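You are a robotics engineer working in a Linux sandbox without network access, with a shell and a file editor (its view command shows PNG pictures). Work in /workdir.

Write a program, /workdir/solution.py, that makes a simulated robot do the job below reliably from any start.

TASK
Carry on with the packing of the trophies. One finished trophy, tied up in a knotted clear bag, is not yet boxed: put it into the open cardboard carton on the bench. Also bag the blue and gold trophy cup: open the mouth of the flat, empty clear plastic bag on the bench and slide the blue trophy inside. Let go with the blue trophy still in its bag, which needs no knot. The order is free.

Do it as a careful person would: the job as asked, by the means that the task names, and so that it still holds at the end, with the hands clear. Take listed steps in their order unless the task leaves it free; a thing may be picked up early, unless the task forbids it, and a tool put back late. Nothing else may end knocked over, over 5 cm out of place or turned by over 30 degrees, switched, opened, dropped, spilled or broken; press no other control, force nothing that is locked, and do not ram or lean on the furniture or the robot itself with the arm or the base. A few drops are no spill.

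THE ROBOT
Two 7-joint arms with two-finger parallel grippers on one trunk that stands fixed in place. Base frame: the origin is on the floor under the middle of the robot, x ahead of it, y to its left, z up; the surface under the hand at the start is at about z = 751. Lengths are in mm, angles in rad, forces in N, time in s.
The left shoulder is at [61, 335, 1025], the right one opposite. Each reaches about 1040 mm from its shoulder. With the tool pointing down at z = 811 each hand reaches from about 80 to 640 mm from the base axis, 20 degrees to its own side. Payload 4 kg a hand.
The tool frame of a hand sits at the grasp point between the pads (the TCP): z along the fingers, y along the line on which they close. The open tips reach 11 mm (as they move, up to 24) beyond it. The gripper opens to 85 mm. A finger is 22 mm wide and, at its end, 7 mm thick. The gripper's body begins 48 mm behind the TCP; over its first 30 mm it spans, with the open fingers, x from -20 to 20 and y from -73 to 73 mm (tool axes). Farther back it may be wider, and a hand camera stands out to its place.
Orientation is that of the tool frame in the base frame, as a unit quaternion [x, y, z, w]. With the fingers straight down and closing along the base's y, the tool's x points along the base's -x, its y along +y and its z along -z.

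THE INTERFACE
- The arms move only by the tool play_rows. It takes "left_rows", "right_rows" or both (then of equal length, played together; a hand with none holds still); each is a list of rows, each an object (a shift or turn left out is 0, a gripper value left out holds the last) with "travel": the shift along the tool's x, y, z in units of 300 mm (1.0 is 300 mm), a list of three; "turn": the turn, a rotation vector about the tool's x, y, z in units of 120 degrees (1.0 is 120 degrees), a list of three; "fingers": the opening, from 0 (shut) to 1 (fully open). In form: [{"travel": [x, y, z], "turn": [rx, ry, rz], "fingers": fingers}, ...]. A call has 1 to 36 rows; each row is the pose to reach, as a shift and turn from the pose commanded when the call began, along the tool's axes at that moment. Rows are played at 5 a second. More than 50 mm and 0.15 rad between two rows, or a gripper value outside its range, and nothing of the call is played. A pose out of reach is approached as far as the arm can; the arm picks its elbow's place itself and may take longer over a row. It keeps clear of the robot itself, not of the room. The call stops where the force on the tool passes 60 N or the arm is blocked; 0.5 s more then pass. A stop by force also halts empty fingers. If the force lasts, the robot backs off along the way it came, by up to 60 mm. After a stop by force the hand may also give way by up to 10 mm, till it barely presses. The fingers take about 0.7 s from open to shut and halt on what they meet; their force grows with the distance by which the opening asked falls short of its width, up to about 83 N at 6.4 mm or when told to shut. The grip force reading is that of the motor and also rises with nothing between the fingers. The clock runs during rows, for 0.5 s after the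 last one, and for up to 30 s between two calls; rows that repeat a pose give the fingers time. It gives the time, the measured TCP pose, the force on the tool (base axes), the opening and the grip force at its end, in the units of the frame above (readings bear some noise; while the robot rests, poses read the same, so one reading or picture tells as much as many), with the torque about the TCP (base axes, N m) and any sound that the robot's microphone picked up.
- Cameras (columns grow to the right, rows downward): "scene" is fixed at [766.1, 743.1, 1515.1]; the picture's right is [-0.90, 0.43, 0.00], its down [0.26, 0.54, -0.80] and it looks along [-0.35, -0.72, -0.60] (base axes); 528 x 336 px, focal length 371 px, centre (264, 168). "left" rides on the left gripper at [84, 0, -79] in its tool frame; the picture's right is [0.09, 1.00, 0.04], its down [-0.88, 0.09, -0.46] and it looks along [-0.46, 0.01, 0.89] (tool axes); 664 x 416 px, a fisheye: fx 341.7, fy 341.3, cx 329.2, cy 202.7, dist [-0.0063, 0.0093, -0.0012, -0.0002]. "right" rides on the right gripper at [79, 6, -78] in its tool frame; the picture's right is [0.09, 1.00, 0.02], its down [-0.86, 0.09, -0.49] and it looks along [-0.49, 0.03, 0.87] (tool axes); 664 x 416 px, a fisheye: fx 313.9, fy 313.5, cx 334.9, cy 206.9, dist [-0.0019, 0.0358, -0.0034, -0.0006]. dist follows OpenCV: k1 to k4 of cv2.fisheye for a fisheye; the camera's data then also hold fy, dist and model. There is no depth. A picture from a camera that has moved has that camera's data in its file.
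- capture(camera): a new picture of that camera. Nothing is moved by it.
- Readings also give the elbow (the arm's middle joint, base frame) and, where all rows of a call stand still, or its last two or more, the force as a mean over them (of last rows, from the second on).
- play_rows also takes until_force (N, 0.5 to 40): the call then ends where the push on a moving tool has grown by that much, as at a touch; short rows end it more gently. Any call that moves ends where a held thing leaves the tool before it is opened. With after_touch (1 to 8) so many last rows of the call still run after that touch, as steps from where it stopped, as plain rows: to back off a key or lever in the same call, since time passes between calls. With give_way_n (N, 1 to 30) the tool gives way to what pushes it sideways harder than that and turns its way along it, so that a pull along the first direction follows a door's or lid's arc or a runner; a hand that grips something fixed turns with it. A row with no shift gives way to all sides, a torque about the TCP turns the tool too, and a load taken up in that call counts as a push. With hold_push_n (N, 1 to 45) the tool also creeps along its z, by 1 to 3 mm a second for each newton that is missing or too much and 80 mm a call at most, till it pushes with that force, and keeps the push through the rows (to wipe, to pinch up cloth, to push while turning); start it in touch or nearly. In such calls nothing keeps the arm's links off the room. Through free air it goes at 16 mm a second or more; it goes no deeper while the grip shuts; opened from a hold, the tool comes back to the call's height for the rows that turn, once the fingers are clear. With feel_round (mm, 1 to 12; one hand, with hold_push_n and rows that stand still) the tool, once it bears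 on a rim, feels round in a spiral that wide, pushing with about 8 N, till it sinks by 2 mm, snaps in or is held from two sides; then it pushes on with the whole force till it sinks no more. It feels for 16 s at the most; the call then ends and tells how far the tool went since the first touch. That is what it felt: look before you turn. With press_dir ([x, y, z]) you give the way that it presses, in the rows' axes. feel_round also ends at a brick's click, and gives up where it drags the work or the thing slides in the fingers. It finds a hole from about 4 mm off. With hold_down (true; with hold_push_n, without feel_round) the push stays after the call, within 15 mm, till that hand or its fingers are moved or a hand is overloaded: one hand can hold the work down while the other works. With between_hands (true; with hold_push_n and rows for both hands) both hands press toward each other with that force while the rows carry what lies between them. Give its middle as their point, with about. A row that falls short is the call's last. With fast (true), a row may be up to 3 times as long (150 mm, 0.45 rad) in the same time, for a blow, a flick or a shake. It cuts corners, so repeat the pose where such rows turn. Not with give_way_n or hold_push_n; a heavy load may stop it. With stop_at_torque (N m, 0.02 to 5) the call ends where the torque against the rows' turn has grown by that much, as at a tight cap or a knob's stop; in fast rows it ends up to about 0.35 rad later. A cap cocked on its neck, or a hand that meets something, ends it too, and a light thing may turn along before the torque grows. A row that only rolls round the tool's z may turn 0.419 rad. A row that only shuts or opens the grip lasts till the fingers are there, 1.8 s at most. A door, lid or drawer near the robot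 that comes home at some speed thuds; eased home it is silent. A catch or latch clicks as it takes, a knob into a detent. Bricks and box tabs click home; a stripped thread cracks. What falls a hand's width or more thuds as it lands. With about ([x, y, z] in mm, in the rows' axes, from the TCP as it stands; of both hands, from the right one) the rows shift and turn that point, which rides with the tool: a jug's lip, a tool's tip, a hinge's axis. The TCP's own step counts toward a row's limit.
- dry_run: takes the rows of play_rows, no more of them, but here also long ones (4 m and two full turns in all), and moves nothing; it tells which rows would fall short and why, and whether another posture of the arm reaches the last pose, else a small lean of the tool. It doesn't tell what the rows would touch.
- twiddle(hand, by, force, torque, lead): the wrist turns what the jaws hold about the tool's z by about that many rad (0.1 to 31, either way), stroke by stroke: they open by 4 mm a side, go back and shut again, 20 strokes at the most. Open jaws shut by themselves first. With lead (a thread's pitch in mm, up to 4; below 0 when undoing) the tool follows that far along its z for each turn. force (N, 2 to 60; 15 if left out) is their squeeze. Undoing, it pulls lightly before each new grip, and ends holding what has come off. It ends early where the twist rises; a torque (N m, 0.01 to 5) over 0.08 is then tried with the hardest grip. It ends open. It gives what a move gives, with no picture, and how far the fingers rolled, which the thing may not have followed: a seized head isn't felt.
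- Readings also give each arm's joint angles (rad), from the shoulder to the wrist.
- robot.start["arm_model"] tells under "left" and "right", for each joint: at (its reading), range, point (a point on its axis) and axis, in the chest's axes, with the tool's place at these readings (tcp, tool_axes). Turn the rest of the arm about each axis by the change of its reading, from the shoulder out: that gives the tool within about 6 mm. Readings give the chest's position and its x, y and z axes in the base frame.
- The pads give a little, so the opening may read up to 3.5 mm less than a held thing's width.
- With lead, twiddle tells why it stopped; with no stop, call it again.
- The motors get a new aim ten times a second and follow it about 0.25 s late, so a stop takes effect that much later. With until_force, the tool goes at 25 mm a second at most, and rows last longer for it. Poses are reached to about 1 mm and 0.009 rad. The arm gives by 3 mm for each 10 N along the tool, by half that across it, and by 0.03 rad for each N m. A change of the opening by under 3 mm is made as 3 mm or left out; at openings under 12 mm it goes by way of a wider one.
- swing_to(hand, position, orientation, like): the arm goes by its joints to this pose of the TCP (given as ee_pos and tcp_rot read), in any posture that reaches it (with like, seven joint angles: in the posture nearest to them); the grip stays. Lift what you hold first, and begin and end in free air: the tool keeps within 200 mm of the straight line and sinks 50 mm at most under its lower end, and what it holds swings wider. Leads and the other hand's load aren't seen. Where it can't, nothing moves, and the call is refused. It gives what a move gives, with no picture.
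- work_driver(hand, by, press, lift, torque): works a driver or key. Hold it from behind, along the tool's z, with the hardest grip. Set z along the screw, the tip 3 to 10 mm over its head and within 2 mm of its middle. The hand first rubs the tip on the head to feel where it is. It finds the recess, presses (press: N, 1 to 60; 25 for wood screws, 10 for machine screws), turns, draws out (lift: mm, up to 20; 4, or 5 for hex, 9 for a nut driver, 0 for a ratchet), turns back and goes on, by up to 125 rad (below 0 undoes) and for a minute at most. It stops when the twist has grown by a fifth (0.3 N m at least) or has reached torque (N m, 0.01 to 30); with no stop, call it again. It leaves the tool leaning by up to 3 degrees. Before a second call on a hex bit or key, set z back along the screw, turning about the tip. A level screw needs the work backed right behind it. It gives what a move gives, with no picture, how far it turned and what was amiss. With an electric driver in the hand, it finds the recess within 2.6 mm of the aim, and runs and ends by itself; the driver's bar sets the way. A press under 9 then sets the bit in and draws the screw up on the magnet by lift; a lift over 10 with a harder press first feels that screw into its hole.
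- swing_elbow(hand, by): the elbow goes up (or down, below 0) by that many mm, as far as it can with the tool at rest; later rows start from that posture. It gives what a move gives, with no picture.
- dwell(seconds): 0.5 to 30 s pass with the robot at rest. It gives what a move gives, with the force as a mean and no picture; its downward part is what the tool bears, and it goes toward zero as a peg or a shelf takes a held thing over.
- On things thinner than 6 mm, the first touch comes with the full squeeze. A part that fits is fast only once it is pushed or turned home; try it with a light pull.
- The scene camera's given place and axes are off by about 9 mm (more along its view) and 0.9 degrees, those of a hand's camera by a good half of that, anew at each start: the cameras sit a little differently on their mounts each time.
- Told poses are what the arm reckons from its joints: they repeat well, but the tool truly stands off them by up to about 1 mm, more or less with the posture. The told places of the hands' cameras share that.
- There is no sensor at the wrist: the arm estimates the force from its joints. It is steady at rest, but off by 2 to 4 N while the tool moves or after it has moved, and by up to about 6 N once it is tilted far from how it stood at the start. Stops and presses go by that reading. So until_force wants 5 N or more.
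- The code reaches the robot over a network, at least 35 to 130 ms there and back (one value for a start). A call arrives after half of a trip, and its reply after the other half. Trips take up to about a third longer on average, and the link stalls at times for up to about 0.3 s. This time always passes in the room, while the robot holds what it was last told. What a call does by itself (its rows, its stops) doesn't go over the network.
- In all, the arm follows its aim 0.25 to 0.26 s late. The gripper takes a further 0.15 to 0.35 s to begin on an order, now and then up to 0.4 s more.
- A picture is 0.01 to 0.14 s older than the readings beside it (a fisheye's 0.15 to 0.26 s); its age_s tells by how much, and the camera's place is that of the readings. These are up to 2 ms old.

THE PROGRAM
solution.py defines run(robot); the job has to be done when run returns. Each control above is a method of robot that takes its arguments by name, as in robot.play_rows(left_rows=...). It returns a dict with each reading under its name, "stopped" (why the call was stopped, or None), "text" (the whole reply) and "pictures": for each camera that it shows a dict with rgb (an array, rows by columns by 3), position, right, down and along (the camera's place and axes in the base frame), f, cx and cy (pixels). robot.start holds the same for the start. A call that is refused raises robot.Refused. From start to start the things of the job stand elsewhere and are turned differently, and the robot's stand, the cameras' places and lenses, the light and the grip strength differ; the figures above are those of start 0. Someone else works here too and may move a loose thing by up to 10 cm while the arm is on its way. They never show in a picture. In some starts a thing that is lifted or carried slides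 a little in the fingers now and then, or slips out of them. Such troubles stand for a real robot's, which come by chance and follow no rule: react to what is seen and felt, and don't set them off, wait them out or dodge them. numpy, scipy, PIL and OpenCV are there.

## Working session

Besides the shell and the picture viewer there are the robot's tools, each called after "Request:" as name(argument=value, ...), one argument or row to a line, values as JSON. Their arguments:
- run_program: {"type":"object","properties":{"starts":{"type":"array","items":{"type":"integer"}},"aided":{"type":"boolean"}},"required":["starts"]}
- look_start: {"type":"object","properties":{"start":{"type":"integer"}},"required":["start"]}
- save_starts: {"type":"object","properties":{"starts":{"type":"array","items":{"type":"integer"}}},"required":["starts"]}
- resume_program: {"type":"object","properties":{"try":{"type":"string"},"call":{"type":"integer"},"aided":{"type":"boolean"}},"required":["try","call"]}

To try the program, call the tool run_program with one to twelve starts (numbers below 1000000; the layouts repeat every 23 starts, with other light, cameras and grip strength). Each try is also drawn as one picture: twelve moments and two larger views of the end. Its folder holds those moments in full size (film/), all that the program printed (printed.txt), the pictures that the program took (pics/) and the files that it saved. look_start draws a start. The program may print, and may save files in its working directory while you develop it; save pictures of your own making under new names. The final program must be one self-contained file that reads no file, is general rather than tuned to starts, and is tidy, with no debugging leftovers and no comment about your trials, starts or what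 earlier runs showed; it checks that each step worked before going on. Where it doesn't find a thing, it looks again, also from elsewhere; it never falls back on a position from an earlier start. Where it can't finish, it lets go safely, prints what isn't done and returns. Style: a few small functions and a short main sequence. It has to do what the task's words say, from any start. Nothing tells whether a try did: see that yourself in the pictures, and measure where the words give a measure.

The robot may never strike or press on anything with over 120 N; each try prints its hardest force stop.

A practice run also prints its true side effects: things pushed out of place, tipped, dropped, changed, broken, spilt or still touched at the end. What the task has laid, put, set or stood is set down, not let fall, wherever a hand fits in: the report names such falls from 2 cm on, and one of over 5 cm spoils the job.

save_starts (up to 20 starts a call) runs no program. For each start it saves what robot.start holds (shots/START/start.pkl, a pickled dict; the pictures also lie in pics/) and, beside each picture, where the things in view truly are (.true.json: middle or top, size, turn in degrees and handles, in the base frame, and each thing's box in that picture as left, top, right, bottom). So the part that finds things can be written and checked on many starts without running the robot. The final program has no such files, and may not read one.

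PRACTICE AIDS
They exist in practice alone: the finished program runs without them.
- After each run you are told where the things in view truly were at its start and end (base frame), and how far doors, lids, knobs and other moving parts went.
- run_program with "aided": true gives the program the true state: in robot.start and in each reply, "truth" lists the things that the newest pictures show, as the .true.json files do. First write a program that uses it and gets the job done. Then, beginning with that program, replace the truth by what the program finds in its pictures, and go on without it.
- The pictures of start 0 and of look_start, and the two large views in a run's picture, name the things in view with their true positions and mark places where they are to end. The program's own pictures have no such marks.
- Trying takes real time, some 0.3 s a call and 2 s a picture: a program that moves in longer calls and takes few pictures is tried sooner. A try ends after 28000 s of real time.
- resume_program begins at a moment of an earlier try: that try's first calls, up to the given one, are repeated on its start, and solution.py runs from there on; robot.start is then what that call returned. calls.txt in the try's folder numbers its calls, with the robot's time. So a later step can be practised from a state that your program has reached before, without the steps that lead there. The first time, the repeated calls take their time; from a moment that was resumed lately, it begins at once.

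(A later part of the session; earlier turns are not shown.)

```bash
cd /workdir && cat src/g_bag.py src/h_main.py
```

```text
# ---------------------------------------------------------------- bagging the trophy

TROPHY_LENGTH = 227.
RIM_OPENING = 24.


def rim_grip(scale, choices):
    """The tool's pose in the trophy's axis frame for a grip on the upper wall of its cup, with the camera to one side."""
    side, roll = choices.T[:2]
    return turn(Z, roll) @ shift(27 * scale, 0, -113 * scale) @ turn(Y, -3) @ turn(Z, 90 * side) @ shift(8 * Z)


def rim_way(trophy, scale, choices):
    grip, back = rim_grip(scale, choices), shift(-choices.T[3] / 2, 0, 0)
    return [back @ trophy @ shift(45, 0, -50) @ turn(Y, -10) @ grip, trophy @ grip @ shift(-54 * Z), trophy @ grip]


class Mouth:
    """Poses at the bag's mouth; depth is how far the trophy's foot has passed the pinched lip."""
    STAGES = np.array([  # depth, the trophy's pitch and its axis' drop under the lip, the lip's advance and height
        (-75, 40, 36, 40, 98), (-20, 30, 36, 40, 98), (40, 17, 36, 40, 102), (110, 8, 50, 40, 106),
        (160, 6, 55, 35, 106), (205, 5, 58, 25, 106), (243, 5, 70, 15, 112)])
    DEPTHS = np.linspace(*STAGES[[0, -1], 0], 36)

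    def __init__(self, bench):
        self.scale, self.lip = bench.scale, bench.lying['bag'] @ shift(-BAG_LENGTH * bench.scale / 2, 0, 0)

    def stage(self, depth):
        pitch, drop, advance, height = (np.interp(depth, self.STAGES[:, 0], column) for column in self.STAGES.T[1:])
        return self.lip @ shift(advance, 0, height * self.scale), pitch, drop

    def holding(self, depth):
        return self.stage(depth)[0] @ leaning(24 * Z, 185, 0, 0)

    def feeding(self, depth, choices):
        """The trophy's axis frame: it dives in under the lifted lip, foot first, and levels out."""
        skew, (lifted, pitch, drop) = choices.T[2], self.stage(depth)
        middle = self.scale * np.array([-drop, 0, depth - TROPHY_LENGTH / 2])
        return lifted @ pointing(0 * Z, skew, pitch) @ shift(middle)


def carrying_way(rig, grip, mouth, choices):
    """The tool's way up from the grip and along the front of the bench, its wrist circling the shoulder."""
    side, _, _, back, first_swing, first_yaw, second_yaw, out, first_up, up, aside = choices.T
    foot = shift(*rig.arms['right'].shoulder[:2], mouth.lip[2, 3])
    stops = ((first_swing - 8, first_yaw + 90, 11, first_up + 195), (38, second_yaw + 85, 11, up + 195),
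             (80, 52, 24, up + 310))
    turning = mouth.lip @ shift(-90, 110 + aside, 70) @ pointing(0 * Z, 18, 46) @ shift(-TROPHY_LENGTH * mouth.scale / 2 * Z)
    return [shift(-back, 30, np.maximum(70, 1.3 * first_up)) @ grip] + [
        foot @ turn(Z, swing) @ shift(330 + out, 0, height) @ pointing(0 * Z, yaw - swing, pitch) @ shift(310 * Z) @ turn(Z, 90 * side)
        for swing, yaw, pitch, height in stops] + [turning @ rim_grip(mouth.scale, choices)]


def plan_bagging(rig, bench):
    mouth, inside, outside = Mouth(bench), *(Space(rig, bench, 'right', RIM_OPENING, 'trophy') for _ in range(2))
    holding = mouth.holding(mouth.DEPTHS[0])
    _, (left,) = arm_balls(rig.arms['left'], rig.arms['left'].upright(holding[None])[0], 0)
    inside.balls = inside.things
    outside.balls = np.vstack([inside.things, left, posed(holding, every([-15], [-45, 0, 45], [60], [45]))])

    def gaps(choices):
        grip, way = rim_grip(bench.scale, choices), rim_way(bench.lying['trophy'], bench.scale, choices)
        feeding = [mouth.feeding(depth, choices) @ grip for depth in mouth.DEPTHS[::5]]
        carrying = carrying_way(rig, way[-1], mouth, choices)
        picked, joints = outside.trace(way)
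        carried, joints = outside.trace(carrying, inverse(grip), joints)
        return np.vstack([picked, carried, inside.trace(carrying[-1:] + feeding, None, joints)[0]])

    choices = every([1, -1], [-25, 0], [0], [0, 40], [-15, 0], [0, 20], [0, 15], [0], [0, 130], [0], [0, -70])
    return choose(gaps, lambda rows: (rows - np.eye(11)[0]) / [.7, 15, 2.5, 40, 15, 15, 15, 30, 60, 40, 50], choices,
                  [0, 6, 2, 15, 6, 6, 6, 12, 20, 20, 20])


def look_at_mouth(rig, bench):
    """The frame at the edge of the bag's mouth, as the left hand sees it from above."""
    for _ in range(2):
        before = bench.lying['bag']
        travel(rig, bench, 'left', before @ leaning([35 - BAG_LENGTH * bench.scale / 2, 0, 130], 185, 0, 4))
        view, = rig.look('left')
        if not bench.pinched and not find('bag', [view], bench, before):
            raise Setback('the bag is no longer where it was')
        if steps(before, bench.lying['bag'], 25, .15) == 1:
            break
    return front_edge(view, bench.lying['bag'], bench.scale)


def pinch(rig, bench, spot, spread):
    """Press the left fingertips on the film and draw them together; tell whether they caught it."""
    tool = spot @ leaning(0 * Z, 185, 0, 0)
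    rig.move('left', shift(50 * Z) @ tool, pace=30, opening=spread)
    rig.move('left', shift(27 * Z) @ tool)
    bench.pinched = True
    rig.grip('left', spread, 4, hold_push_n=8)
    rig.grip('left', 15, hold_push_n=8)
    rig.move('left', shift(3 * Z) @ rig.pose('left'))
    rig.grip('left', 0)
    rig.trails['left'] = [shift(32 * Z) @ tool]
    o = rig.opening('left')  # DEBUG
    rig.try_move({'left': [shift(55 * Z) @ tool]}, pace=12)
    note('pinch', spread, place(inverse(Mouth(bench).lip) @ spot)[:2].round(), o, rig.opening('left'))
    return rig.opening('left') > EMPTY


def film_before_fingers(rig, drops, sides):
    """The share of some points before the left fingertips, so far down and aside, at which film is seen."""
    view, = rig.look('left')
    points = apply(rig.pose('left'), every([10], sides, np.add(drops, 24)))
    keep('mouth', [view], rig.pose('left'), rig.pose('right'))
    return np.mean(view.at(blur(view.film, 2), points) > .17)


def open_mouth(rig, bench):
    """Pinch up the edge of the upper sheet and lift it; narrow pinches come first, as they make no pleat."""
    for inset, spread in (18, 24), (0, 26), (3, 30), (6, 36), (6, 42), (6, 28), (6, 34):
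        if pinch(rig, bench, look_at_mouth(rig, bench) @ shift(inset * X), spread):
            mouth = Mouth(bench)
            lifted = rig.try_move({'left': [mouth.holding(mouth.DEPTHS[0])]}, pace=12)
            if lifted and film_before_fingers(rig, range(30, 90, 10), (-10, 0, 10)) > .9 and rig.opening('left') > EMPTY:
                return mouth
            note('mouth not open', lifted, rig.opening('left'))
            rig.try_move({'left': rig.trails['left'][:1]}, pace=15)
        release(rig, 'left', shift(30 * Z) @ rig.pose('left'))
    raise Setback('the mouth of the bag did not open')


def measure_held(rig, bench):
    """Note how the trophy sits in the right hand, as the cameras show it."""
    views, tool, held = rig.look(*HANDS), rig.pose('right'), rig.held['right']
    play = np.array([3, 2, 8, 2, 5])

    def slid(guesses):
        return shift(guesses[..., :3]) @ turn(X, guesses[..., 3]) @ turn(Y, guesses[..., 4]) @ held

    def score(guesses, coarse):
        return trophy_fit(views, tool @ slid(guesses), bench.scale, coarse / 2) - ((guesses / play) ** 2).sum(1) / 200

    best, fit = search(score, every([0], [0], range(-6, 19, 6), [-3, 0, 3], range(-12, 13, 3)), play / 2, keep=12)
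    note('in hand', best.round(1), round(fit, 2), 'foot', apply(slid(best) - held, [113 * bench.scale * Z]).round())
    keep('held', views, tool, held, slid(best))
    rig.held['right'] = slid(best)


def feed(rig, mouth, choice):
    """Slide the trophy in under the lifted lip while the left hand draws the lip over it."""
    grip = inverse(rig.held['right'])
    for depths in np.split(mouth.DEPTHS, 6):
        ways = {'left': [mouth.holding(depth) for depth in depths],
                'right': [mouth.feeding(depth, choice) @ grip for depth in depths]}
        arrived = rig.try_move(ways, pace=20, until_force=9)
        note('feed', depths[-1].round(), arrived, *[(rig.opening(h), rig.force(h).round().tolist()) for h in HANDS])
        keep('feed', rig.look(*HANDS), rig.pose('left'), rig.pose('right'))
        if not arrived or rig.opening('left') <= EMPTY:
            raise Setback('the trophy did not slide into the bag')


def bag_trophy(rig, bench):
    seek(rig, bench, 'trophy', 'bag')
    for hand in HANDS:
        park(rig, bench, hand)
    if plan_bagging(rig, bench) is None:
        relay(rig, bench, 'trophy')
    keep('state', rig, bench)
    mouth = open_mouth(rig, bench)
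    choice = take(rig, bench, 'right', 'trophy', plan_bagging, rim_way, RIM_OPENING)
    rig.move('right', *carrying_way(rig, rig.pose('right'), mouth, choice), pace=30)
    rig.move('right', mouth.feeding(mouth.DEPTHS[0], choice) @ inverse(rig.held['right']), pace=20)
    measure_held(rig, bench)
    keep('ready', rig, bench, choice, mouth)
    finish(rig, bench, choice, mouth)


def finish(rig, bench, choice, mouth):
    feed(rig, mouth, choice)
    keep('fed', rig, bench, choice, mouth)
    release(rig, 'right', rig.pose('right') @ shift(-110 * Z))
    keep('feed', rig.look(*HANDS), rig.pose('left'), rig.pose('right'))
    rig.try_move({'left': [mouth.lip @ leaning([5, 0, 24 + 85 * bench.scale], 185, 0, 0)]}, pace=12, until_force=6)
    release(rig, 'left', shift(100 * Z) @ rig.pose('left'))
    rig.move('left', mouth.lip @ leaning([110, 0, 220], 185, 0, 15))
    keep('feed', rig.look(*HANDS), rig.pose('left'), rig.pose('right'))


# ---------------------------------------------------------------- the job

def attempt(rig, step, *arguments):
    """Run a step and tell whether it worked."""
    try:
        step(rig, *arguments)
    except (Setback, rig.robot.Refused) as trouble:
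        print('Setback:', trouble)
        note('SETBACK', trouble, rig.state['time'])
        return False
    return True


def run(robot):
    rig = Rig(robot)
    try:
        bench = survey(rig)
    except (Setback, robot.Refused) as trouble:
        print('Not done: the pack is not boxed and the trophy is not bagged;', trouble)
        return
    for step, missing in (box_pack, 'the pack is not boxed'), (bag_trophy, 'the trophy is not bagged'):
        for _ in range(3):
            if attempt(rig, step, bench):
                break
            attempt(rig, let_go, bench)
        else:
            print('Not done:', missing)
```

```bash
cd /workdir && cat src/c_find.py src/d_plan.py
```

```text
# ---------------------------------------------------------------- finding things

BENCH_HEIGHT, BAG_LENGTH, BAG_WIDTH = 756., 311., 160.


def lying(guesses, height):
    """Frames on the bench for rows of x, y and heading."""
    return shift(guesses[..., 0], guesses[..., 1], height) @ turn(Z, guesses[..., 2])


def every(*ranges):
    return np.array(list(itertools.product(*ranges)), float)


def around(frame, pitch, *others):
    """Rows of x, y and heading for the places to which a thing may have been moved."""
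    return every(*(middle + np.arange(-5, 6) * pitch for middle in frame[:2, 3]),
                 heading(frame[:3, 0]) + np.arange(-24, 25, 8), *others)


def search(score, guesses, spread, keep=48, rounds=9):
    """Refine the best guesses by ever smaller random steps; score gets the rows and how coarse they are (1 to 0)."""
    def rate(rows, coarse):
        return np.concatenate([score(rows[i:i + 2000], coarse) for i in range(0, len(rows), 2000)])

    random, values = np.random.default_rng(0), rate(guesses, 1)
    for coarse in .68 ** np.arange(rounds):
        seeds = guesses[np.argsort(-values)[:max(3, int(keep * coarse))]]
        tries = seeds[:, None] + coarse * np.multiply(spread, random.normal(size=(len(seeds), 60, len(spread))))
        tries[:, 0] = seeds
        rated = rate(tries.reshape(-1, len(spread)), coarse).reshape(len(seeds), -1)
        guesses, values = tries[np.arange(len(seeds)), rated.argmax(1)], rated.max(1)
    return guesses[values.argmax()], values.max()


def carton_panels():
    """The corners of the carton's walls and open flaps, in its own frame."""
    for side, out, half, height, angle in ((270, 140, 145, 145, 140), (180, 145, 139, 142, 125),
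                                           (90, 140, 145, 145, 96), (0, 145, 139, 142, 104)):
        foot, fold = np.array([out, 0, 0]), np.array([out, 0, height])
        tip = fold + 139 * turn(Y, angle)[:3, :3] @ -X
        for low, high in ((foot, fold), (fold, tip)):
            yield apply(turn(Z, side), [low - half * Y, low + half * Y, high + half * Y, high - half * Y])


def edge_distances(view, bins):
    """For each of several directions, how far each pixel is from an edge that runs that way."""
    dx, dy = (cv2.Sobel(blur(view.light, 1), -1, *order) * 100 for order in ((1, 0), (0, 1)))
    edges = (cv2.Canny(np.int16(dx), np.int16(dy), 14, 36, L2gradient=True) > 0) & view.usable
    direction = np.arctan2(dx, -dy)
    return np.array([cv2.distanceTransform(np.uint8(~edges | (np.abs(np.sin(direction - angle)) > .26)), cv2.DIST_L2, 3)
                     for angle in np.arange(bins) * np.pi / bins])


def find_carton(views, height, scale, near=None):
    """The carton's frame and scale, from the edges of its walls and flaps, and how well they fit."""
    bins, panels = 12, np.array(list(carton_panels()))
    edges = np.concatenate([panels[:, [1, 2]], panels[:, [2, 3]], panels[1::2, [3, 0]], panels[::2, [0, 1]]])
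    distances = [edge_distances(view, bins) for view in views]

    def score(guesses, coarse):
        marks = np.linspace(edges[:, 0], edges[:, 1], 5 if coarse == 1 else 9, axis=1)[:, 1:-1]
        points = apply(lying(guesses, height), marks.reshape(-1, 3) * guesses[:, 3, None, None])
        total = 0
        for view, distance in zip(views, distances):
            pixels = view.pixels(points).reshape(len(guesses), *marks.shape[:2], 2)
            run = np.gradient(pixels, axis=2)
            direction = np.rint(np.arctan2(run[..., 1], run[..., 0]) * bins / np.pi).astype(int) % bins
            inside = np.clip(pixels, 0, np.subtract(view.usable.shape[::-1], 1))
            column, row = np.moveaxis(np.rint(inside).astype(int), 3, 0)
            seen = view.usable[row, column] & (inside == pixels).all(3)
            support = 1 / (1 + (distance[direction, row, column] / (1.5 + 9 * coarse)) ** 2)
            total += (seen * (support - .1 - .25 * coarse)).mean((1, 2))
        return total / len(views)

    if near is None:
        guesses = every(range(420, 1080, 32), range(-820, -60, 32), range(0, 360, 8), [scale])
        quarters = search(score, guesses, [16, 16, 4, .01])[0] + np.outer(range(0, 360, 90), [0, 0, 1, 0])
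        best, fit = search(score, np.repeat(quarters, 4, 0), [10, 10, 3, .01])
    else:
        best, fit = search(score, around(near, 22, [scale]), [12, 12, 4, 0])
    return lying(best, height), best[3], fit


# The ends of round things, from the tip inward: rows of (distance from the middle toward the foot, radius).
TROPHY_CUP = np.array([(-113, 28), (-106, 27.7), (-95, 27), (-84, 26.5), (-73, 26)])
TROPHY_FOOT = np.array([(113.5, 13.5), (110, 13.5), (100, 11), (93, 11)])
PACK_TOP = np.array([(-119, 33), (-110, 33), (-85, 38.5), (-60, 40), (-35, 41), (-10, 37)])
PACK_FOOT = np.array([(119, 16.5), (110, 16.5), (90, 19), (65, 24.5), (40, 28), (15, 34)])


def axis_frame(frame, scale):
    """For a round thing that lies at a bench frame: the frame at its middle whose z runs toward its foot."""
    return frame @ pointing(26 * scale * Z, 0, 6)


def outline(view, axes, shape, grow):
    """For many poses of a round thing: points on the outline of one of its ends, pushed outward by grow."""
    along, radii = axes[:, None, :3, 2], shape[:, 1:]
    middles, outward = place(axes)[:, None] + shape[:, :1] * along, np.sign(shape[0, 0]) * along
    sight = unit(middles - place(view.pose))
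    side = unit(np.cross(along, sight))
    bulge = np.cross(along, side) * np.sign((sight * outward).sum(2, keepdims=True))
    flanks = [(middles + sign * (radii + grow) * side)[:, 1:] for sign in (-1, 1)]
    tip = [(middles + radii * (part * side + np.sqrt(1 - part ** 2) * bulge) + grow * outward)[:, :1]
           for part in np.linspace(-.75, .75, 6)]
    return np.concatenate(flanks + tip, 1)


def contrast(view, image, axes, shape, margin):
    """By how much a map is higher just inside an outline than just outside it."""
    inner, outer = (view.at(image, outline(view, axes, shape, grow)) for grow in (-margin, margin))
    return inner - outer


def along_axis(view, image, axes, first, last):
    return view.at(image, apply(axes, np.linspace(first, last, 8)[:, None] * Z))


def seen_mean(samples):
    """The mean of each row over all views; what could not be seen counts a little against it."""
    samples = np.hstack(samples)
    return np.nansum(samples, 1) / np.where(np.isnan(samples), .3, 1).sum(1)


def trophy_fit(views, axes, scale, coarse):
    cup, foot, stem = [], [], []
    for view in views:
        blue, gold = (blur(image, 1 + 4 * coarse) for image in (np.maximum(view.blue, view.dark), view.gold))
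        cup.append(contrast(view, blue, axes, TROPHY_CUP * scale, 2.5 + 12 * coarse))
        foot.append(contrast(view, gold, axes, TROPHY_FOOT * scale, 2.5 + 8 * coarse))
        stem.append(along_axis(view, gold - .3, axes, 0, 110 * scale))
    return .6 * seen_mean(cup) + .25 * seen_mean(foot) + (.1 + .3 * coarse) * seen_mean(stem)


def pack_fit(views, axes, scale, coarse):
    film, bare = [], []
    for view in views:
        milky, shiny = blur(view.greenness + .3 * view.blueness, 1 + 4 * coarse), blur(view.blue + view.gold, 4)
        for end in (PACK_TOP * scale, PACK_FOOT * scale):
            film.append(np.tanh(contrast(view, milky, axes, end, 8 + 10 * coarse) / .04 - .7))
            bare += [view.at(shiny, outline(view, axes, end, grow)) for grow in (-20, 12)]
    return seen_mean(film) - 2 * np.maximum(seen_mean(bare) - .05, 0)


def find_round(fit, views, bench, near=None):
    """The axis frame of the trophy or the pack, lying on the bench outside the carton, and how well it fits."""
    def score(guesses, coarse):
        axes = axis_frame(lying(guesses, bench.height), bench.scale)
        moved = 0 if near is None else np.linalg.norm(apply(axes - near, [100 * Z, -100 * Z]), axis=2).max(1)
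        return fit(views, axes, bench.scale, coarse) - np.interp(moved, [20, 100], [0, .1])

    guesses = every(range(200, 860, 22), range(-700, 700, 22), range(0, 360, 15))
    guesses = guesses[np.abs(apply(inverse(bench.carton), guesses)[:, :2]).max(1) > 165 * bench.scale]
    if near is not None:
        guesses = guesses[np.linalg.norm(guesses[:, :2] - near[:2, 3], axis=1) < 140]
    best, value = search(score, guesses, [9, 9, 6])
    return axis_frame(lying(best, bench.height), bench.scale), value


def find_bag(views, height, scale, near=None):
    """The frame at the middle of the flat bag, with x from its mouth to its closed end, and how well it fits."""
    half = np.array([BAG_LENGTH, BAG_WIDTH, 0]) * scale / 2
    border = np.array([(x, y, 0) for x in (-1, 1) for y in (-.7, -.25, .25, .7)] +
                      [(x, y, 0) for y in (-1, 1) for x in np.linspace(-.85, .85, 7)])

    def score(guesses, coarse):
        inner, outer = (apply(lying(guesses, height + 2), border * half + np.fix(border) * sign * (6 + 14 * coarse))
                        for sign in (-1, 1))
        films = [(view, blur(view.film, 2 + 4 * coarse)) for view in views]
        return seen_mean([np.tanh((view.at(film, inner) - view.at(film, outer)) / .2) for view, film in films])

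    guesses = every(range(440, 1000, 22), range(-350, 450, 22), range(-48, 49, 8)) if near is None else around(near, 22)
    best, value = search(score, guesses, [9, 9, 3])
    return lying(best, height), value


def front_edge(view, bag, scale):
    """The frame at the middle of the edge of the bag's mouth, which may bulge or be drawn askew."""
    mouth, film = bag @ shift(-BAG_LENGTH * scale / 2, 0, 0), blur(view.film, 2)
    across = np.nan_to_num(view.at(film, plane(mouth @ shift(30, 0, 3), 10, 110, 1))).mean(0) > .2
    mouth = mouth @ shift(0, np.sum(np.flatnonzero(across) - 110) / max(across.sum(), 1), 0)
    along = np.nan_to_num(view.at(film, plane(mouth @ shift(3 * Z), 45, 10, 1))).mean(1)
    return mouth @ shift(np.argmax(along[8:] - along[:-8]) - 41, 0, 0)


# ---------------------------------------------------------------- keeping clear

LEAST_ROOM, AMPLE_ROOM = 8., 30.


def hand_balls(opening):
    """Balls (x, y, z, radius) in the tool frame that cover the gripper, its cameras and the wrist."""
    gap = opening / 2
    finger = (gap + 3, 14 - .15 * opening, 11), (gap + 7, -12, 14), (.7 * gap + 17, -38, 18), (.3 * gap + 42, -65, 21)
    return np.array([(0, side * y, z, radius) for side in (-1, 1) for y, z, radius in finger] +
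                    [(0, 0, -back, 40 + back / 50) for back in range(95, 280, 36)] +
                    [(78, 0, -92, 27), (58, -24, -165, 30), (58, 24, -165, 30)])


def posed(pose, balls):
    centres = apply(pose, balls[:, :3])
    return np.concatenate([centres, balls[:, 3:] + 0 * centres[..., :1]], -1)


def round_balls(axis, scale):
    """Balls that cover the trophy or the pack at an axis frame."""
    profile = (-88, 38), (-50, 47), (-10, 45), (30, 37), (70, 26), (104, 20)
    return posed(axis, scale * np.array([(4, 0, along, radius) for along, radius in profile]))


def arm_balls(arm, joints, opening):
    """The tool's poses and the balls that cover the whole arm, for many postures."""
    tool, points, axes = arm.forward(joints)
    shoulder, elbow, wrist = np.swapaxes(points[:, 1::2], 0, 1)
    centres = [*np.linspace(shoulder, elbow, 5)[1:], *np.linspace(elbow, wrist, 9)[1:-1],
               wrist - 18 * axes[:, 5], wrist + 18 * axes[:, 5]]
    links = np.insert(np.stack(centres, 1), 3, [55, 55, 55, 68, 60, 54, 48, 44, 44, 44, 48, 42, 42], axis=2)
    return tool, np.concatenate([links, posed(tool, hand_balls(opening))], 1)


def obstacles(bench):
    """Boxes, as pose and half size: the robot's mast and columns, the shelf's zone and the carton's panels."""
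    yield shift(-30, 0, 1000), (24, 24, 900)
    for side in (-1, 1):
        yield shift(60, 330 * side, 800), (48, 48, 160)
    yield bench.work @ shift(bench.scale * np.array([415, 0, 700])), bench.scale * np.array([300, 900, 190])
    for corners in carton_panels():
        first, second, _, last = apply(bench.carton, corners * bench.scale)
        pose, sides = shift((second + last) / 2), np.array([second - first, last - first])
        pose[:3, :3] = unit(np.vstack([sides, np.cross(*sides)])).T
        yield pose, (*np.linalg.norm(sides, axis=1) / 2, 2)


class Space:
    """The room that one arm has, with the thing that it holds, among the other things."""

    def __init__(self, rig, bench, hand, opening=None, handling=None):
        self.rig, self.bench, self.hand, self.arm = rig, bench, hand, rig.arms[hand]
        self.opening = rig.opening(hand) if opening is None else opening
        self.boxes = [(inverse(pose), half) for pose, half in obstacles(bench)]
        other, = set(HANDS) - {hand}
        things = [axis for name, axis in bench.lying.items() if name not in (handling, 'bag')]
        if rig.held[other] is not None:
            things.append(rig.pose(other) @ rig.held[other])
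        _, (balls,) = arm_balls(rig.arms[other], rig.joints(other)[None], rig.opening(other))
        self.things = round_balls(np.reshape(things, (-1, 4, 4)), bench.scale).reshape(-1, 4)
        self.balls = np.vstack([balls, self.things])

    def room(self, joints, held=None):
        """For many postures: the least gap to anything, and the height of the lowest part over the bench."""
        tool, balls = arm_balls(self.arm, joints, self.opening)
        gaps = [6 * ((balls[..., 2] - balls[..., 3]).min(1) - self.bench.height)]
        if held is not None:
            balls = np.concatenate([balls, round_balls(tool @ held, self.bench.scale)], 1)
        centres, radii = balls[..., :3].reshape(-1, 3), balls[..., 3]
        nearest = (cdist(centres, self.balls[:, :3]) - self.balls[:, 3]).min(1, initial=np.inf)
        for into_box, half in self.boxes:
            outside = np.maximum(np.abs(apply(into_box, centres)) - half, 0)
            nearest = np.minimum(nearest, np.sqrt(np.einsum('ij,ij->i', outside, outside)))
        gaps.append((nearest.reshape(radii.shape) - radii).min(1))
        return np.minimum(*gaps), (balls[..., 2] - radii).min(1) - self.bench.height

    def trace(self, way, held=None, joints=None):
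        """The gaps along many ways (a list of stacks of poses), below zero where out of reach, and the last postures."""
        joints, gaps = self.arm.upright(way[0])[0] if joints is None else joints, []
        for pose in [way[0]] + [pose for a, b in zip(way, way[1:]) for pose in between(a, b, steps(a, b, 40, .2))]:
            joints, short = self.arm.follow(joints, pose)
            gaps.append(np.minimum(self.room(joints, held)[0], AMPLE_ROOM) - 5 * np.maximum(short - .5, 0))
        return np.array(gaps), joints

    def route(self, goal):
        """Postures that lead clear of everything from where the arm is to the upright posture for a pose."""
        now, ((end,), (short,)) = self.rig.joints(self.hand), self.arm.upright(goal[None])
        held = self.rig.held[self.hand]
        end_gaps, end_heights = self.room(np.array([now, end]), held)
        floor = min(*end_heights, 140 * self.bench.scale) - 2 * AMPLE_ROOM

        def postures(detours):
            return np.linspace(now, end, 4) + np.pad(detours.reshape(-1, 2, 7), ((0, 0), (1, 1), (0, 0)))

        def gaps(detours):
            stops = postures(detours)
            joints = np.linspace(stops[:, :-1], stops[:, 1:], 12, endpoint=False, axis=2).reshape(-1, 7)
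            gap, height = self.room(joints, held)
            beyond = np.abs(np.clip(stops, *self.arm.limits) - stops)[:, 1:-1].sum((1, 2))
            return np.minimum(gap, height - floor).reshape(len(detours), -1) - 1000 * beyond[:, None]

        def score(detours, _):
            lack = np.maximum(1.5 * AMPLE_ROOM - gaps(detours), 0)
            return -np.sqrt((lack ** 2).sum(1)) - 10 * np.linalg.norm(detours, axis=1)

        if short < 3 and gaps(np.zeros((1, 14))).min() >= min(1.5 * AMPLE_ROOM, end_gaps.min() - 1):
            return [end]
        best, _ = search(score, np.random.default_rng(0).normal(0, .3, (400, 14)), [.15] * 14, keep=8, rounds=6)
        if short >= 3 or gaps(best[None]).min() < min(LEAST_ROOM, end_gaps[0] - 1):
            raise Setback(f'the {self.hand} arm has no clear way')
        return postures(best)[0, 1:]


def choose(gaps, awkwardness, choices, spread):
    """The choice that keeps clear best without being awkward, or None if none keeps clear."""
    def score(rows, _):
        gap = gaps(rows)
        return gap.min(0) + gap.mean(0) + 3 * np.minimum(gap.min(0) - 2 * LEAST_ROOM, 0) - (awkwardness(rows) ** 2).sum(1)

    best, _ = search(score, choices, spread, keep=24, rounds=8)
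    note('choice', best.round(), gaps(best[None])[:, 0].round())
    return best if gaps(best[None]).min() > LEAST_ROOM else None


def travel(rig, bench, hand, goal):
    for joints in Space(rig, bench, hand).route(goal):
        rig.swing(hand, joints)


def park(rig, bench, hand):
    side = 1 if hand == 'left' else -1
    travel(rig, bench, hand, leaning([330, 520 * side, bench.height + 370], 180 + 70 * side, 0, 0))
```

```bash
cd /workdir && cat src/e_look.py src/f_pack.py; cat mk.py dbg.py e0.py e25.py e26.py e29.py e30.py vc.py lg.sh
```

```text
# ---------------------------------------------------------------- looking

# For the left and the right hand: x, y, the camera's side, and toward where and how far the tool leans.
STATIONS = (((360, 220, 180, 0, 0), (360, -220, 180, 0, 0)), ((430, 300, 270, 0, 15), (390, -250, 170, -10, 30)),
            ((480, 90, 310, 310, 65), (390, -420, 90, 0, 30)), ((480, 150, 0, 0, 28), (380, -540, 15, 15, 65)))
LEAST_FIT = {'pack': .55, 'trophy': .38, 'bag': .35, 'carton': .15}


def find(name, views, bench, near=None):
    """Note where the pack, the trophy or the bag lies, or forget it; tell whether the views show it."""
    if name == 'bag':
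        frame, fit = find_bag(views, bench.height, bench.scale, near)
    else:
        frame, fit = find_round(pack_fit if name == 'pack' else trophy_fit, views, bench, near)
    note('find', name, round(fit, 2), place(frame).round() if near is None else difference(near, frame)[0].round())
    if near is not None: keep('near_' + name, views, bench, near, frame)  # DEBUG
    bench.lying.pop(name, None)
    if fit > LEAST_FIT[name] * (1 if near is None else .7):
        bench.lying[name] = frame
    return name in bench.lying


def look_again(rig, bench, hand, name):
    """Where a thing lies now, as one hand sees it."""
    if not find(name, rig.look(hand), bench, bench.lying[name]):
        raise Setback(f'the {name} is no longer where it was')
    return bench.lying[name]


def station_poses(station, height):
    return {hand: [leaning([x, y, height], *angles)] for hand, (x, y, *angles) in zip(HANDS, station)}


def tour(rig, height, order=1):
    """The views of the bench by the left and by the right hand from all stations."""
    views = []
    for station in STATIONS[::order]:
        rig.try_move(station_poses(station, height), opening=0.)
        views.append(rig.look(*HANDS))
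    return zip(*views[::order])


def spot(name, left, right, bench):
    """Look for a thing in the views of a tour, first in those that face its usual part of the bench."""
    groups = {'bag': (left[0], left[3], right[1]), 'pack': (left[0], left[1], left[3]),
              'trophy': (left[0], left[2], right[0])}
    return any(find(name, views, bench) for views in (groups.pop(name), *groups.values()))


def survey(rig):
    """Measure the bench and find the things on it."""
    first = [View(picture, camera, rig) for camera, picture in rig.state['pictures'].items()]
    overhead = min(rig.pose(hand)[2, 3] for hand in HANDS) + 30
    rig.try_move(station_poses(STATIONS[0], overhead), opening=0.)
    for hand in HANDS:
        rig.untwist(hand)
    for order, rise in (1, 0), (-1, 40), (1, 70):
        (left, right), scene = tour(rig, overhead + rise, order), rig.look('scene')
        calibrate(rig, [*first, *left, *right, *scene])
        height = bench_height([view for view in first if view.camera in HANDS] + [*left, *right])
        carton, scale, fit = find_carton([left[2], *right[1:], *scene], height, height / BENCH_HEIGHT)
        note('carton', round(fit, 2), place(carton).round(1), round(scale, 3))
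        bench = SimpleNamespace(height=height, scale=scale, overhead=overhead, carton=carton, lying={}, pinched=False)
        for name in ('bag', 'pack', 'trophy'):
            spot(name, left, right, bench)
        if fit > LEAST_FIT['carton'] and 'bag' in bench.lying:
            bench.work = bench.lying['bag']
            return bench
    raise Setback('the carton or the bag is not to be seen')


def seek(rig, bench, *names):
    """Make sure that these things' places are known; tour the bench again for those that are not."""
    if all(name in bench.lying for name in names):
        return
    bench.overhead += 15
    for hand, (pose,) in station_poses(STATIONS[0], bench.overhead).items():
        travel(rig, bench, hand, pose)
    left, right = tour(rig, bench.overhead)
    for name in names:
        if name not in bench.lying and not spot(name, left, right, bench):
            raise Setback(f'the {name} is not to be seen on the bench')


# ---------------------------------------------------------------- taking and setting down

def try_grip(rig, bench, hand, name, way_to, opening):
    """Go along the way to a thing, looking again at both stops on it, and grip it; tell whether that worked."""
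    before = bench.lying[name]
    rig.grip(hand, opening)
    travel(rig, bench, hand, way_to(before)[0])
    from_above = look_again(rig, bench, hand, name)
    if steps(before, from_above, 30, .25) > 1:
        return False
    rig.move(hand, way_to(from_above)[1], pace=25)
    thing = look_again(rig, bench, hand, name)
    if steps(from_above, thing, 30, .25) == 1:
        thing = thing @ shift(difference(thing, from_above)[0] * Z)
        rig.move(hand, way_to(thing)[1])
        if rig.try_move({hand: way_to(thing)[2:]}, pace=10, until_force=8) and rig.grip(hand, 0, 3) > opening / 2 - 9:
            note('held', rig.opening(hand), rig.state[hand + '_finger_force'])
            del bench.lying[name]
            rig.held[hand], rig.trails[hand] = inverse(rig.pose(hand)) @ thing, [rig.pose(hand)]
            return True
        note('grip failed', rig.state['stopped'], rig.opening(hand))
        rig.grip(hand, opening)
        rig.move(hand, way_to(thing)[1], pace=25)
    rig.move(hand, way_to(from_above)[0], pace=25)
    return False


def take(rig, bench, hand, name, plan, way, opening):
    """Plan a grip on a thing and take it, anew if it was moved or missed; return the plan's choice."""
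    for _ in range(3):
        choice = plan(rig, bench)
        if choice is None:
            raise Setback(f'the {name} lies where the {hand} hand cannot take it')
        if try_grip(rig, bench, hand, name, lambda thing: way(thing, bench.scale, choice), opening):
            return choice
    raise Setback(f'the grip on the {name} failed')


def release(rig, hand, *way_out):
    rig.grip(hand, min(max(rig.opening(hand) + 12, 22), FULL_OPENING))
    rig.held[hand] = None
    rig.trails.pop(hand, None)
    rig.move(hand, *way_out, pace=15)


def let_go(rig, bench):
    """Take whatever a hand still holds back the way it came and set it down; then park both hands."""
    for hand in HANDS[::-1]:
        trail = rig.trails.pop(hand, None)
        if trail and rig.opening(hand) > EMPTY:
            rig.try_move({hand: trail[:2:-1]}, pace=30)
            rig.try_move({hand: [shift(2 * Z) @ trail[0]]}, pace=10, until_force=6)
            release(rig, hand, rig.pose(hand) @ shift(-60 * Z))
        rig.held[hand] = None
        rig.try_move({hand: [shift(max(bench.height + 150 - rig.pose(hand)[2, 3], 0) * Z) @ rig.pose(hand)]})
    for hand in HANDS:
        park(rig, bench, hand)


def top_grip(scale, tilt):
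    """The tool's pose in a round thing's axis frame for a grip from above, leaning over the foot by tilt."""
    return shift(9 * scale, 0, 42 * scale) @ turn(Y, -84 - tilt) @ turn(Z, 180)


def descent(thing, scale, choices):
    """The way down to a grip from above; it begins where the camera sees the whole thing."""
    tilt = choices.T[0]
    grip = thing @ top_grip(scale, tilt)
    return [shift(130 * Z) @ thing @ top_grip(scale, np.maximum(tilt, 30)), shift(25 * Z) @ grip @ shift(-45 * Z), grip]


def carry_over(rig, bench, hand, choice, goal):
    """Lift a thing that is held from above and bring the hand to a pose."""
    rig.move(hand, descent(rig.pose(hand) @ rig.held[hand], bench.scale, choice)[0], pace=20)
    travel(rig, bench, hand, goal)
    if rig.opening(hand) < 10:
        raise Setback(f'the {hand} hand has lost what it held')


def set_down(rig, bench, hand, way):
    above, low, laid = way
    rig.move(hand, low, pace=25)
    rig.try_move({hand: [laid]}, pace=10, until_force=6)
    note('laid', round((place(rig.pose(hand) @ rig.held[hand])[2] - bench.height) / bench.scale), rig.force(hand), rig.opening(hand))
    release(rig, hand, low)
    rig.move(hand, above, pace=30)


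def relay(rig, bench, name):
    """Move the pack or the trophy to the free place before the bag, where the right hand can take it well."""
    aside, yaw = (20, -90) if name == 'pack' else (-60, 85)

    def laying(choices):
        frame = bench.work @ shift(-283 * bench.scale, aside + choices.T[1], 0) @ turn(Z, yaw + choices.T[2])
        return descent(axis_frame(frame, bench.scale), bench.scale, choices)

    def plan(*_):
        space = Space(rig, bench, hand, FULL_OPENING, name)
        return choose(lambda rows: np.vstack([space.trace(descent(bench.lying[name], bench.scale, rows))[0],
                                              space.trace(laying(rows))[0]]),
                      lambda rows: rows / [25, 15, 8], every([0, 15, 30], [0], [0]), [5, 10, 5])

    for hand in HANDS:
        park(rig, bench, hand)
    for hand in HANDS[::1 if name == 'pack' else -1]:
        if plan() is not None:
            break
    choice = take(rig, bench, hand, name, plan, descent, FULL_OPENING)
    way, held = laying(choice), rig.held[hand]
    carry_over(rig, bench, hand, choice, way[0])
    set_down(rig, bench, hand, way)
    bench.lying[name] = way[2] @ held
    look_again(rig, bench, hand, name)
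    park(rig, bench, hand)


# ---------------------------------------------------------------- boxing the pack

def boxing_way(rig, bench, choices):
    """For rows of choices: the way from above the carton down into the gap along its middle."""
    tilt, yaw, roll, pitch, along, spare, up, back, aside, lean = choices.T
    pack = bench.carton @ shift(along, 0, 35 * bench.scale + spare) @ pointing(0 * Z, yaw, pitch + 5) @ turn(Z, roll)
    laid = pack @ top_grip(bench.scale, tilt)
    out = unit((place(bench.carton) - rig.arms['right'].shoulder) * [1, 1, 0])
    offset = np.stack([335 * bench.scale + up, back, aside], -1) @ [Z, -out, np.cross(out, Z)]
    return [shift(offset) @ turn(np.cross(out, Z), lean, place(laid)) @ laid, shift(75 * Z) @ laid, laid]


def plan_boxing(rig, bench):
    picking, laying = (Space(rig, bench, 'right', opening, 'pack') for opening in (FULL_OPENING, 70))

    def gaps(choices):
        held = inverse(top_grip(bench.scale, choices[:, 0]))
        return np.vstack([picking.trace(descent(bench.lying['pack'], bench.scale, choices))[0],
                          laying.trace(boxing_way(rig, bench, choices), held)[0]])

    def awkwardness(choices):
        tilt, yaw = choices.T[:2]
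        return np.column_stack([tilt / 25, np.maximum(np.abs(tilt - 19) - 19, 0), (yaw - 180 * np.round(yaw / 180)) / 4,
                                (yaw - 180) / 90, choices[:, 2:] / [15, 3, 10, 4, 25, 100, 60, 25]])

    choices = every([0, 12, 24, 36], [0, 180], range(-45, 46, 15), [0], [0], [0], [0], [0, 60, 120], [0], [0, 15, 30])
    return choose(gaps, awkwardness, choices, [5, 3, 7, 2, 5, 3, 15, 20, 20, 6])


def follow_carton(rig, bench, choice):
    """Look at the carton from above it, and go along if it has been moved."""
    views = rig.look('right', 'scene')
    carton, _, fit = find_carton(views, bench.height, bench.scale, bench.carton)
    note('carton again', round(fit, 2), difference(bench.carton, carton)[0].round())
    keep('above', rig, bench, views)
    if fit > LEAST_FIT['carton'] and steps(bench.carton, carton, 18, .1) > 1:
        bench.carton = carton
        way = boxing_way(rig, bench, choice[None])
        if Space(rig, bench, 'right').trace(way, rig.held['right'])[0].min() < 0:
            raise Setback('the carton was moved')
        travel(rig, bench, 'right', way[0][0])


def box_pack(rig, bench):
    seek(rig, bench, 'pack')
    park(rig, bench, 'left')
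    if plan_boxing(rig, bench) is None:
        relay(rig, bench, 'pack')
    choice = take(rig, bench, 'right', 'pack', plan_boxing, descent, FULL_OPENING)
    carry_over(rig, bench, 'right', choice, boxing_way(rig, bench, choice)[0])
    follow_carton(rig, bench, choice)
    set_down(rig, bench, 'right', boxing_way(rig, bench, choice))
    keep('boxed', rig, bench, rig.look('right'))
# mk.py main.py [run state]  -> solution.py
import sys,glob,base64,re
s=''.join(open(f).read() for f in sorted(glob.glob('src/*.py')))+open('dbg.py').read()
if len(sys.argv)>2:
    d=open('dev.py').read(); s+=d[d.index('def revive'):d.index('def load')]
    s+=f"SAVED={base64.b64encode(open(f'runs/{sys.argv[2]}/{sys.argv[3]}.pkl','rb').read())!r}\n"
    s+="def resumed(robot):\n    import base64\n    rig,*rest=revive(pickle.loads(base64.b64decode(SAVED))); rig.robot=Spy(robot); rig.state=robot.dwell(seconds=.5); return (rig,*rest)\n"
open('solution.py','w').write(s+open(sys.argv[1]).read())

import time, pickle, copy
np.set_printoptions(precision=2, suppress=True, linewidth=200)
T0 = time.time()
KEPT = []
def note(*a):
    with open('log.txt', 'a') as f: print(round(time.time() - T0), *a, file=f)
def plain(x):
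    if isinstance(x, View): return ('View', {k: v for k, v in vars(x).items() if k in ('camera', 'mounts', 'told', 'focal', 'centre', 'angles', 'radii', 'rgb', 'usable')})
    if isinstance(x, Rig): return ('Rig', dict(state={k: v for k, v in x.state.items() if k != 'pictures'}, mounts=x.mounts, held=x.held, trails=x.trails, arms={h: vars(a) for h, a in x.arms.items()}))
    if isinstance(x, Mouth): return ('Mouth', vars(x))
    if isinstance(x, (list, tuple)): return [plain(y) for y in x]
    return x
def keep(name, *a):
    KEPT.append(name)
    pickle.dump(plain(a), open(f'{name}{KEPT.count(name)}.pkl', 'wb'))
    if isinstance(a[0], Rig): note('kept', name, KEPT.count(name), 'at call', a[0].robot.n)
class Spy:
    def __init__(s, robot): s.r, s.start, s.Refused, s.n = robot, robot.start, robot.Refused, 0
    def __getattr__(s, name):
        def call(**k):
            s.n += 1; out = getattr(s.r, name)(**k)
            if out.get('stopped'): note('STOP call', s.n, name, out['stopped'][11:75], out['left_ft_force'], out['right_ft_force'])
            return out
        return call
_init = Rig.__init__
Rig.__init__ = lambda self, robot: _init(self, Spy(robot))

def run(robot):
    rig = Rig(robot); bench = survey(rig)
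    attempt(rig, bag_trophy, bench)

def run(robot):
    rig,bench=resumed(robot); m=Mouth(bench); c=np.array(CH,float)
    m.lip=rig.pose('left')@inverse(m.holding(-75))@m.lip; m.lip=shift(*m.lip[:2,3],bench.height)@turn(Z,heading(m.lip[:,0]))
    rig.held['right']=inverse(rim_grip(bench.scale,c))
    way=carrying_way(rig,rig.pose('right'),m,c)
    rig.move('right',way[-1],m.feeding(-75,c)@rim_grip(bench.scale,c),pace=20)
    measure_held(rig,bench); keep('ready',rig,bench,c,m)
    attempt(rig,finish,bench,c,m)

def ready(robot):
    rig,bench=resumed(robot); m=Mouth(bench); c=np.array(CH,float)
    m.lip=rig.pose('left')@inverse(m.holding(-75))@m.lip; m.lip=shift(*m.lip[:2,3],bench.height)@turn(Z,heading(m.lip[:,0]))
    g=rim_grip(bench.scale,c); rig.held['right']=inverse(g)
    rig.move('right',carrying_way(rig,rig.pose('right'),m,c)[-1],m.feeding(-75,c)@g,pace=20)
    return rig,bench,m,c,g
def snap(rig): keep('feed', rig.look(*HANDS), rig.pose('left'), rig.pose('right'))
CH=[1,6,0,-5,-3,0,3,-15,-5,63,14.]
def run(robot):
    rig,bench,m,c,g=ready(robot); last=-75; m.STAGES=np.array(ST)
    for d in (70,100,130,165):
        ds=np.linspace(last,d,int(abs(d-last)/(STEP if d>70 else 8))+2)[1:]; last=d
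        ok=rig.try_move({'left':[m.holding(x) for x in ds],'right':[m.feeding(x,c)@ROLL(x)@g for x in ds]},pace=30); snap(rig)
        if not ok: break
ST=[(-75, 40, 36, 40, 98), (-20, 30, 36, 40, 98), (40, 17, 36, 40, 102), (110, 8, 46, 40, 106),(160, 6, 48, 35, 106)]
STEP=2; ROLL=lambda d: turn(Z,-15+40*np.sin(max(d-70,0)/15*2*np.pi))
for d in runs/$1*; do echo "== $d"; grep -v -E "kept|^[0-9]+ choice" $d/log.txt | grep -E "${2:-.}" | cut -d' ' -f2- | sed 's/  */ /g; s/\. / /g; s/\.\]/]/g; s/\.0\b//g; s/\[ /[/g' | cut -c1-${3:-130} | tr '\n' ';'; echo; done
```

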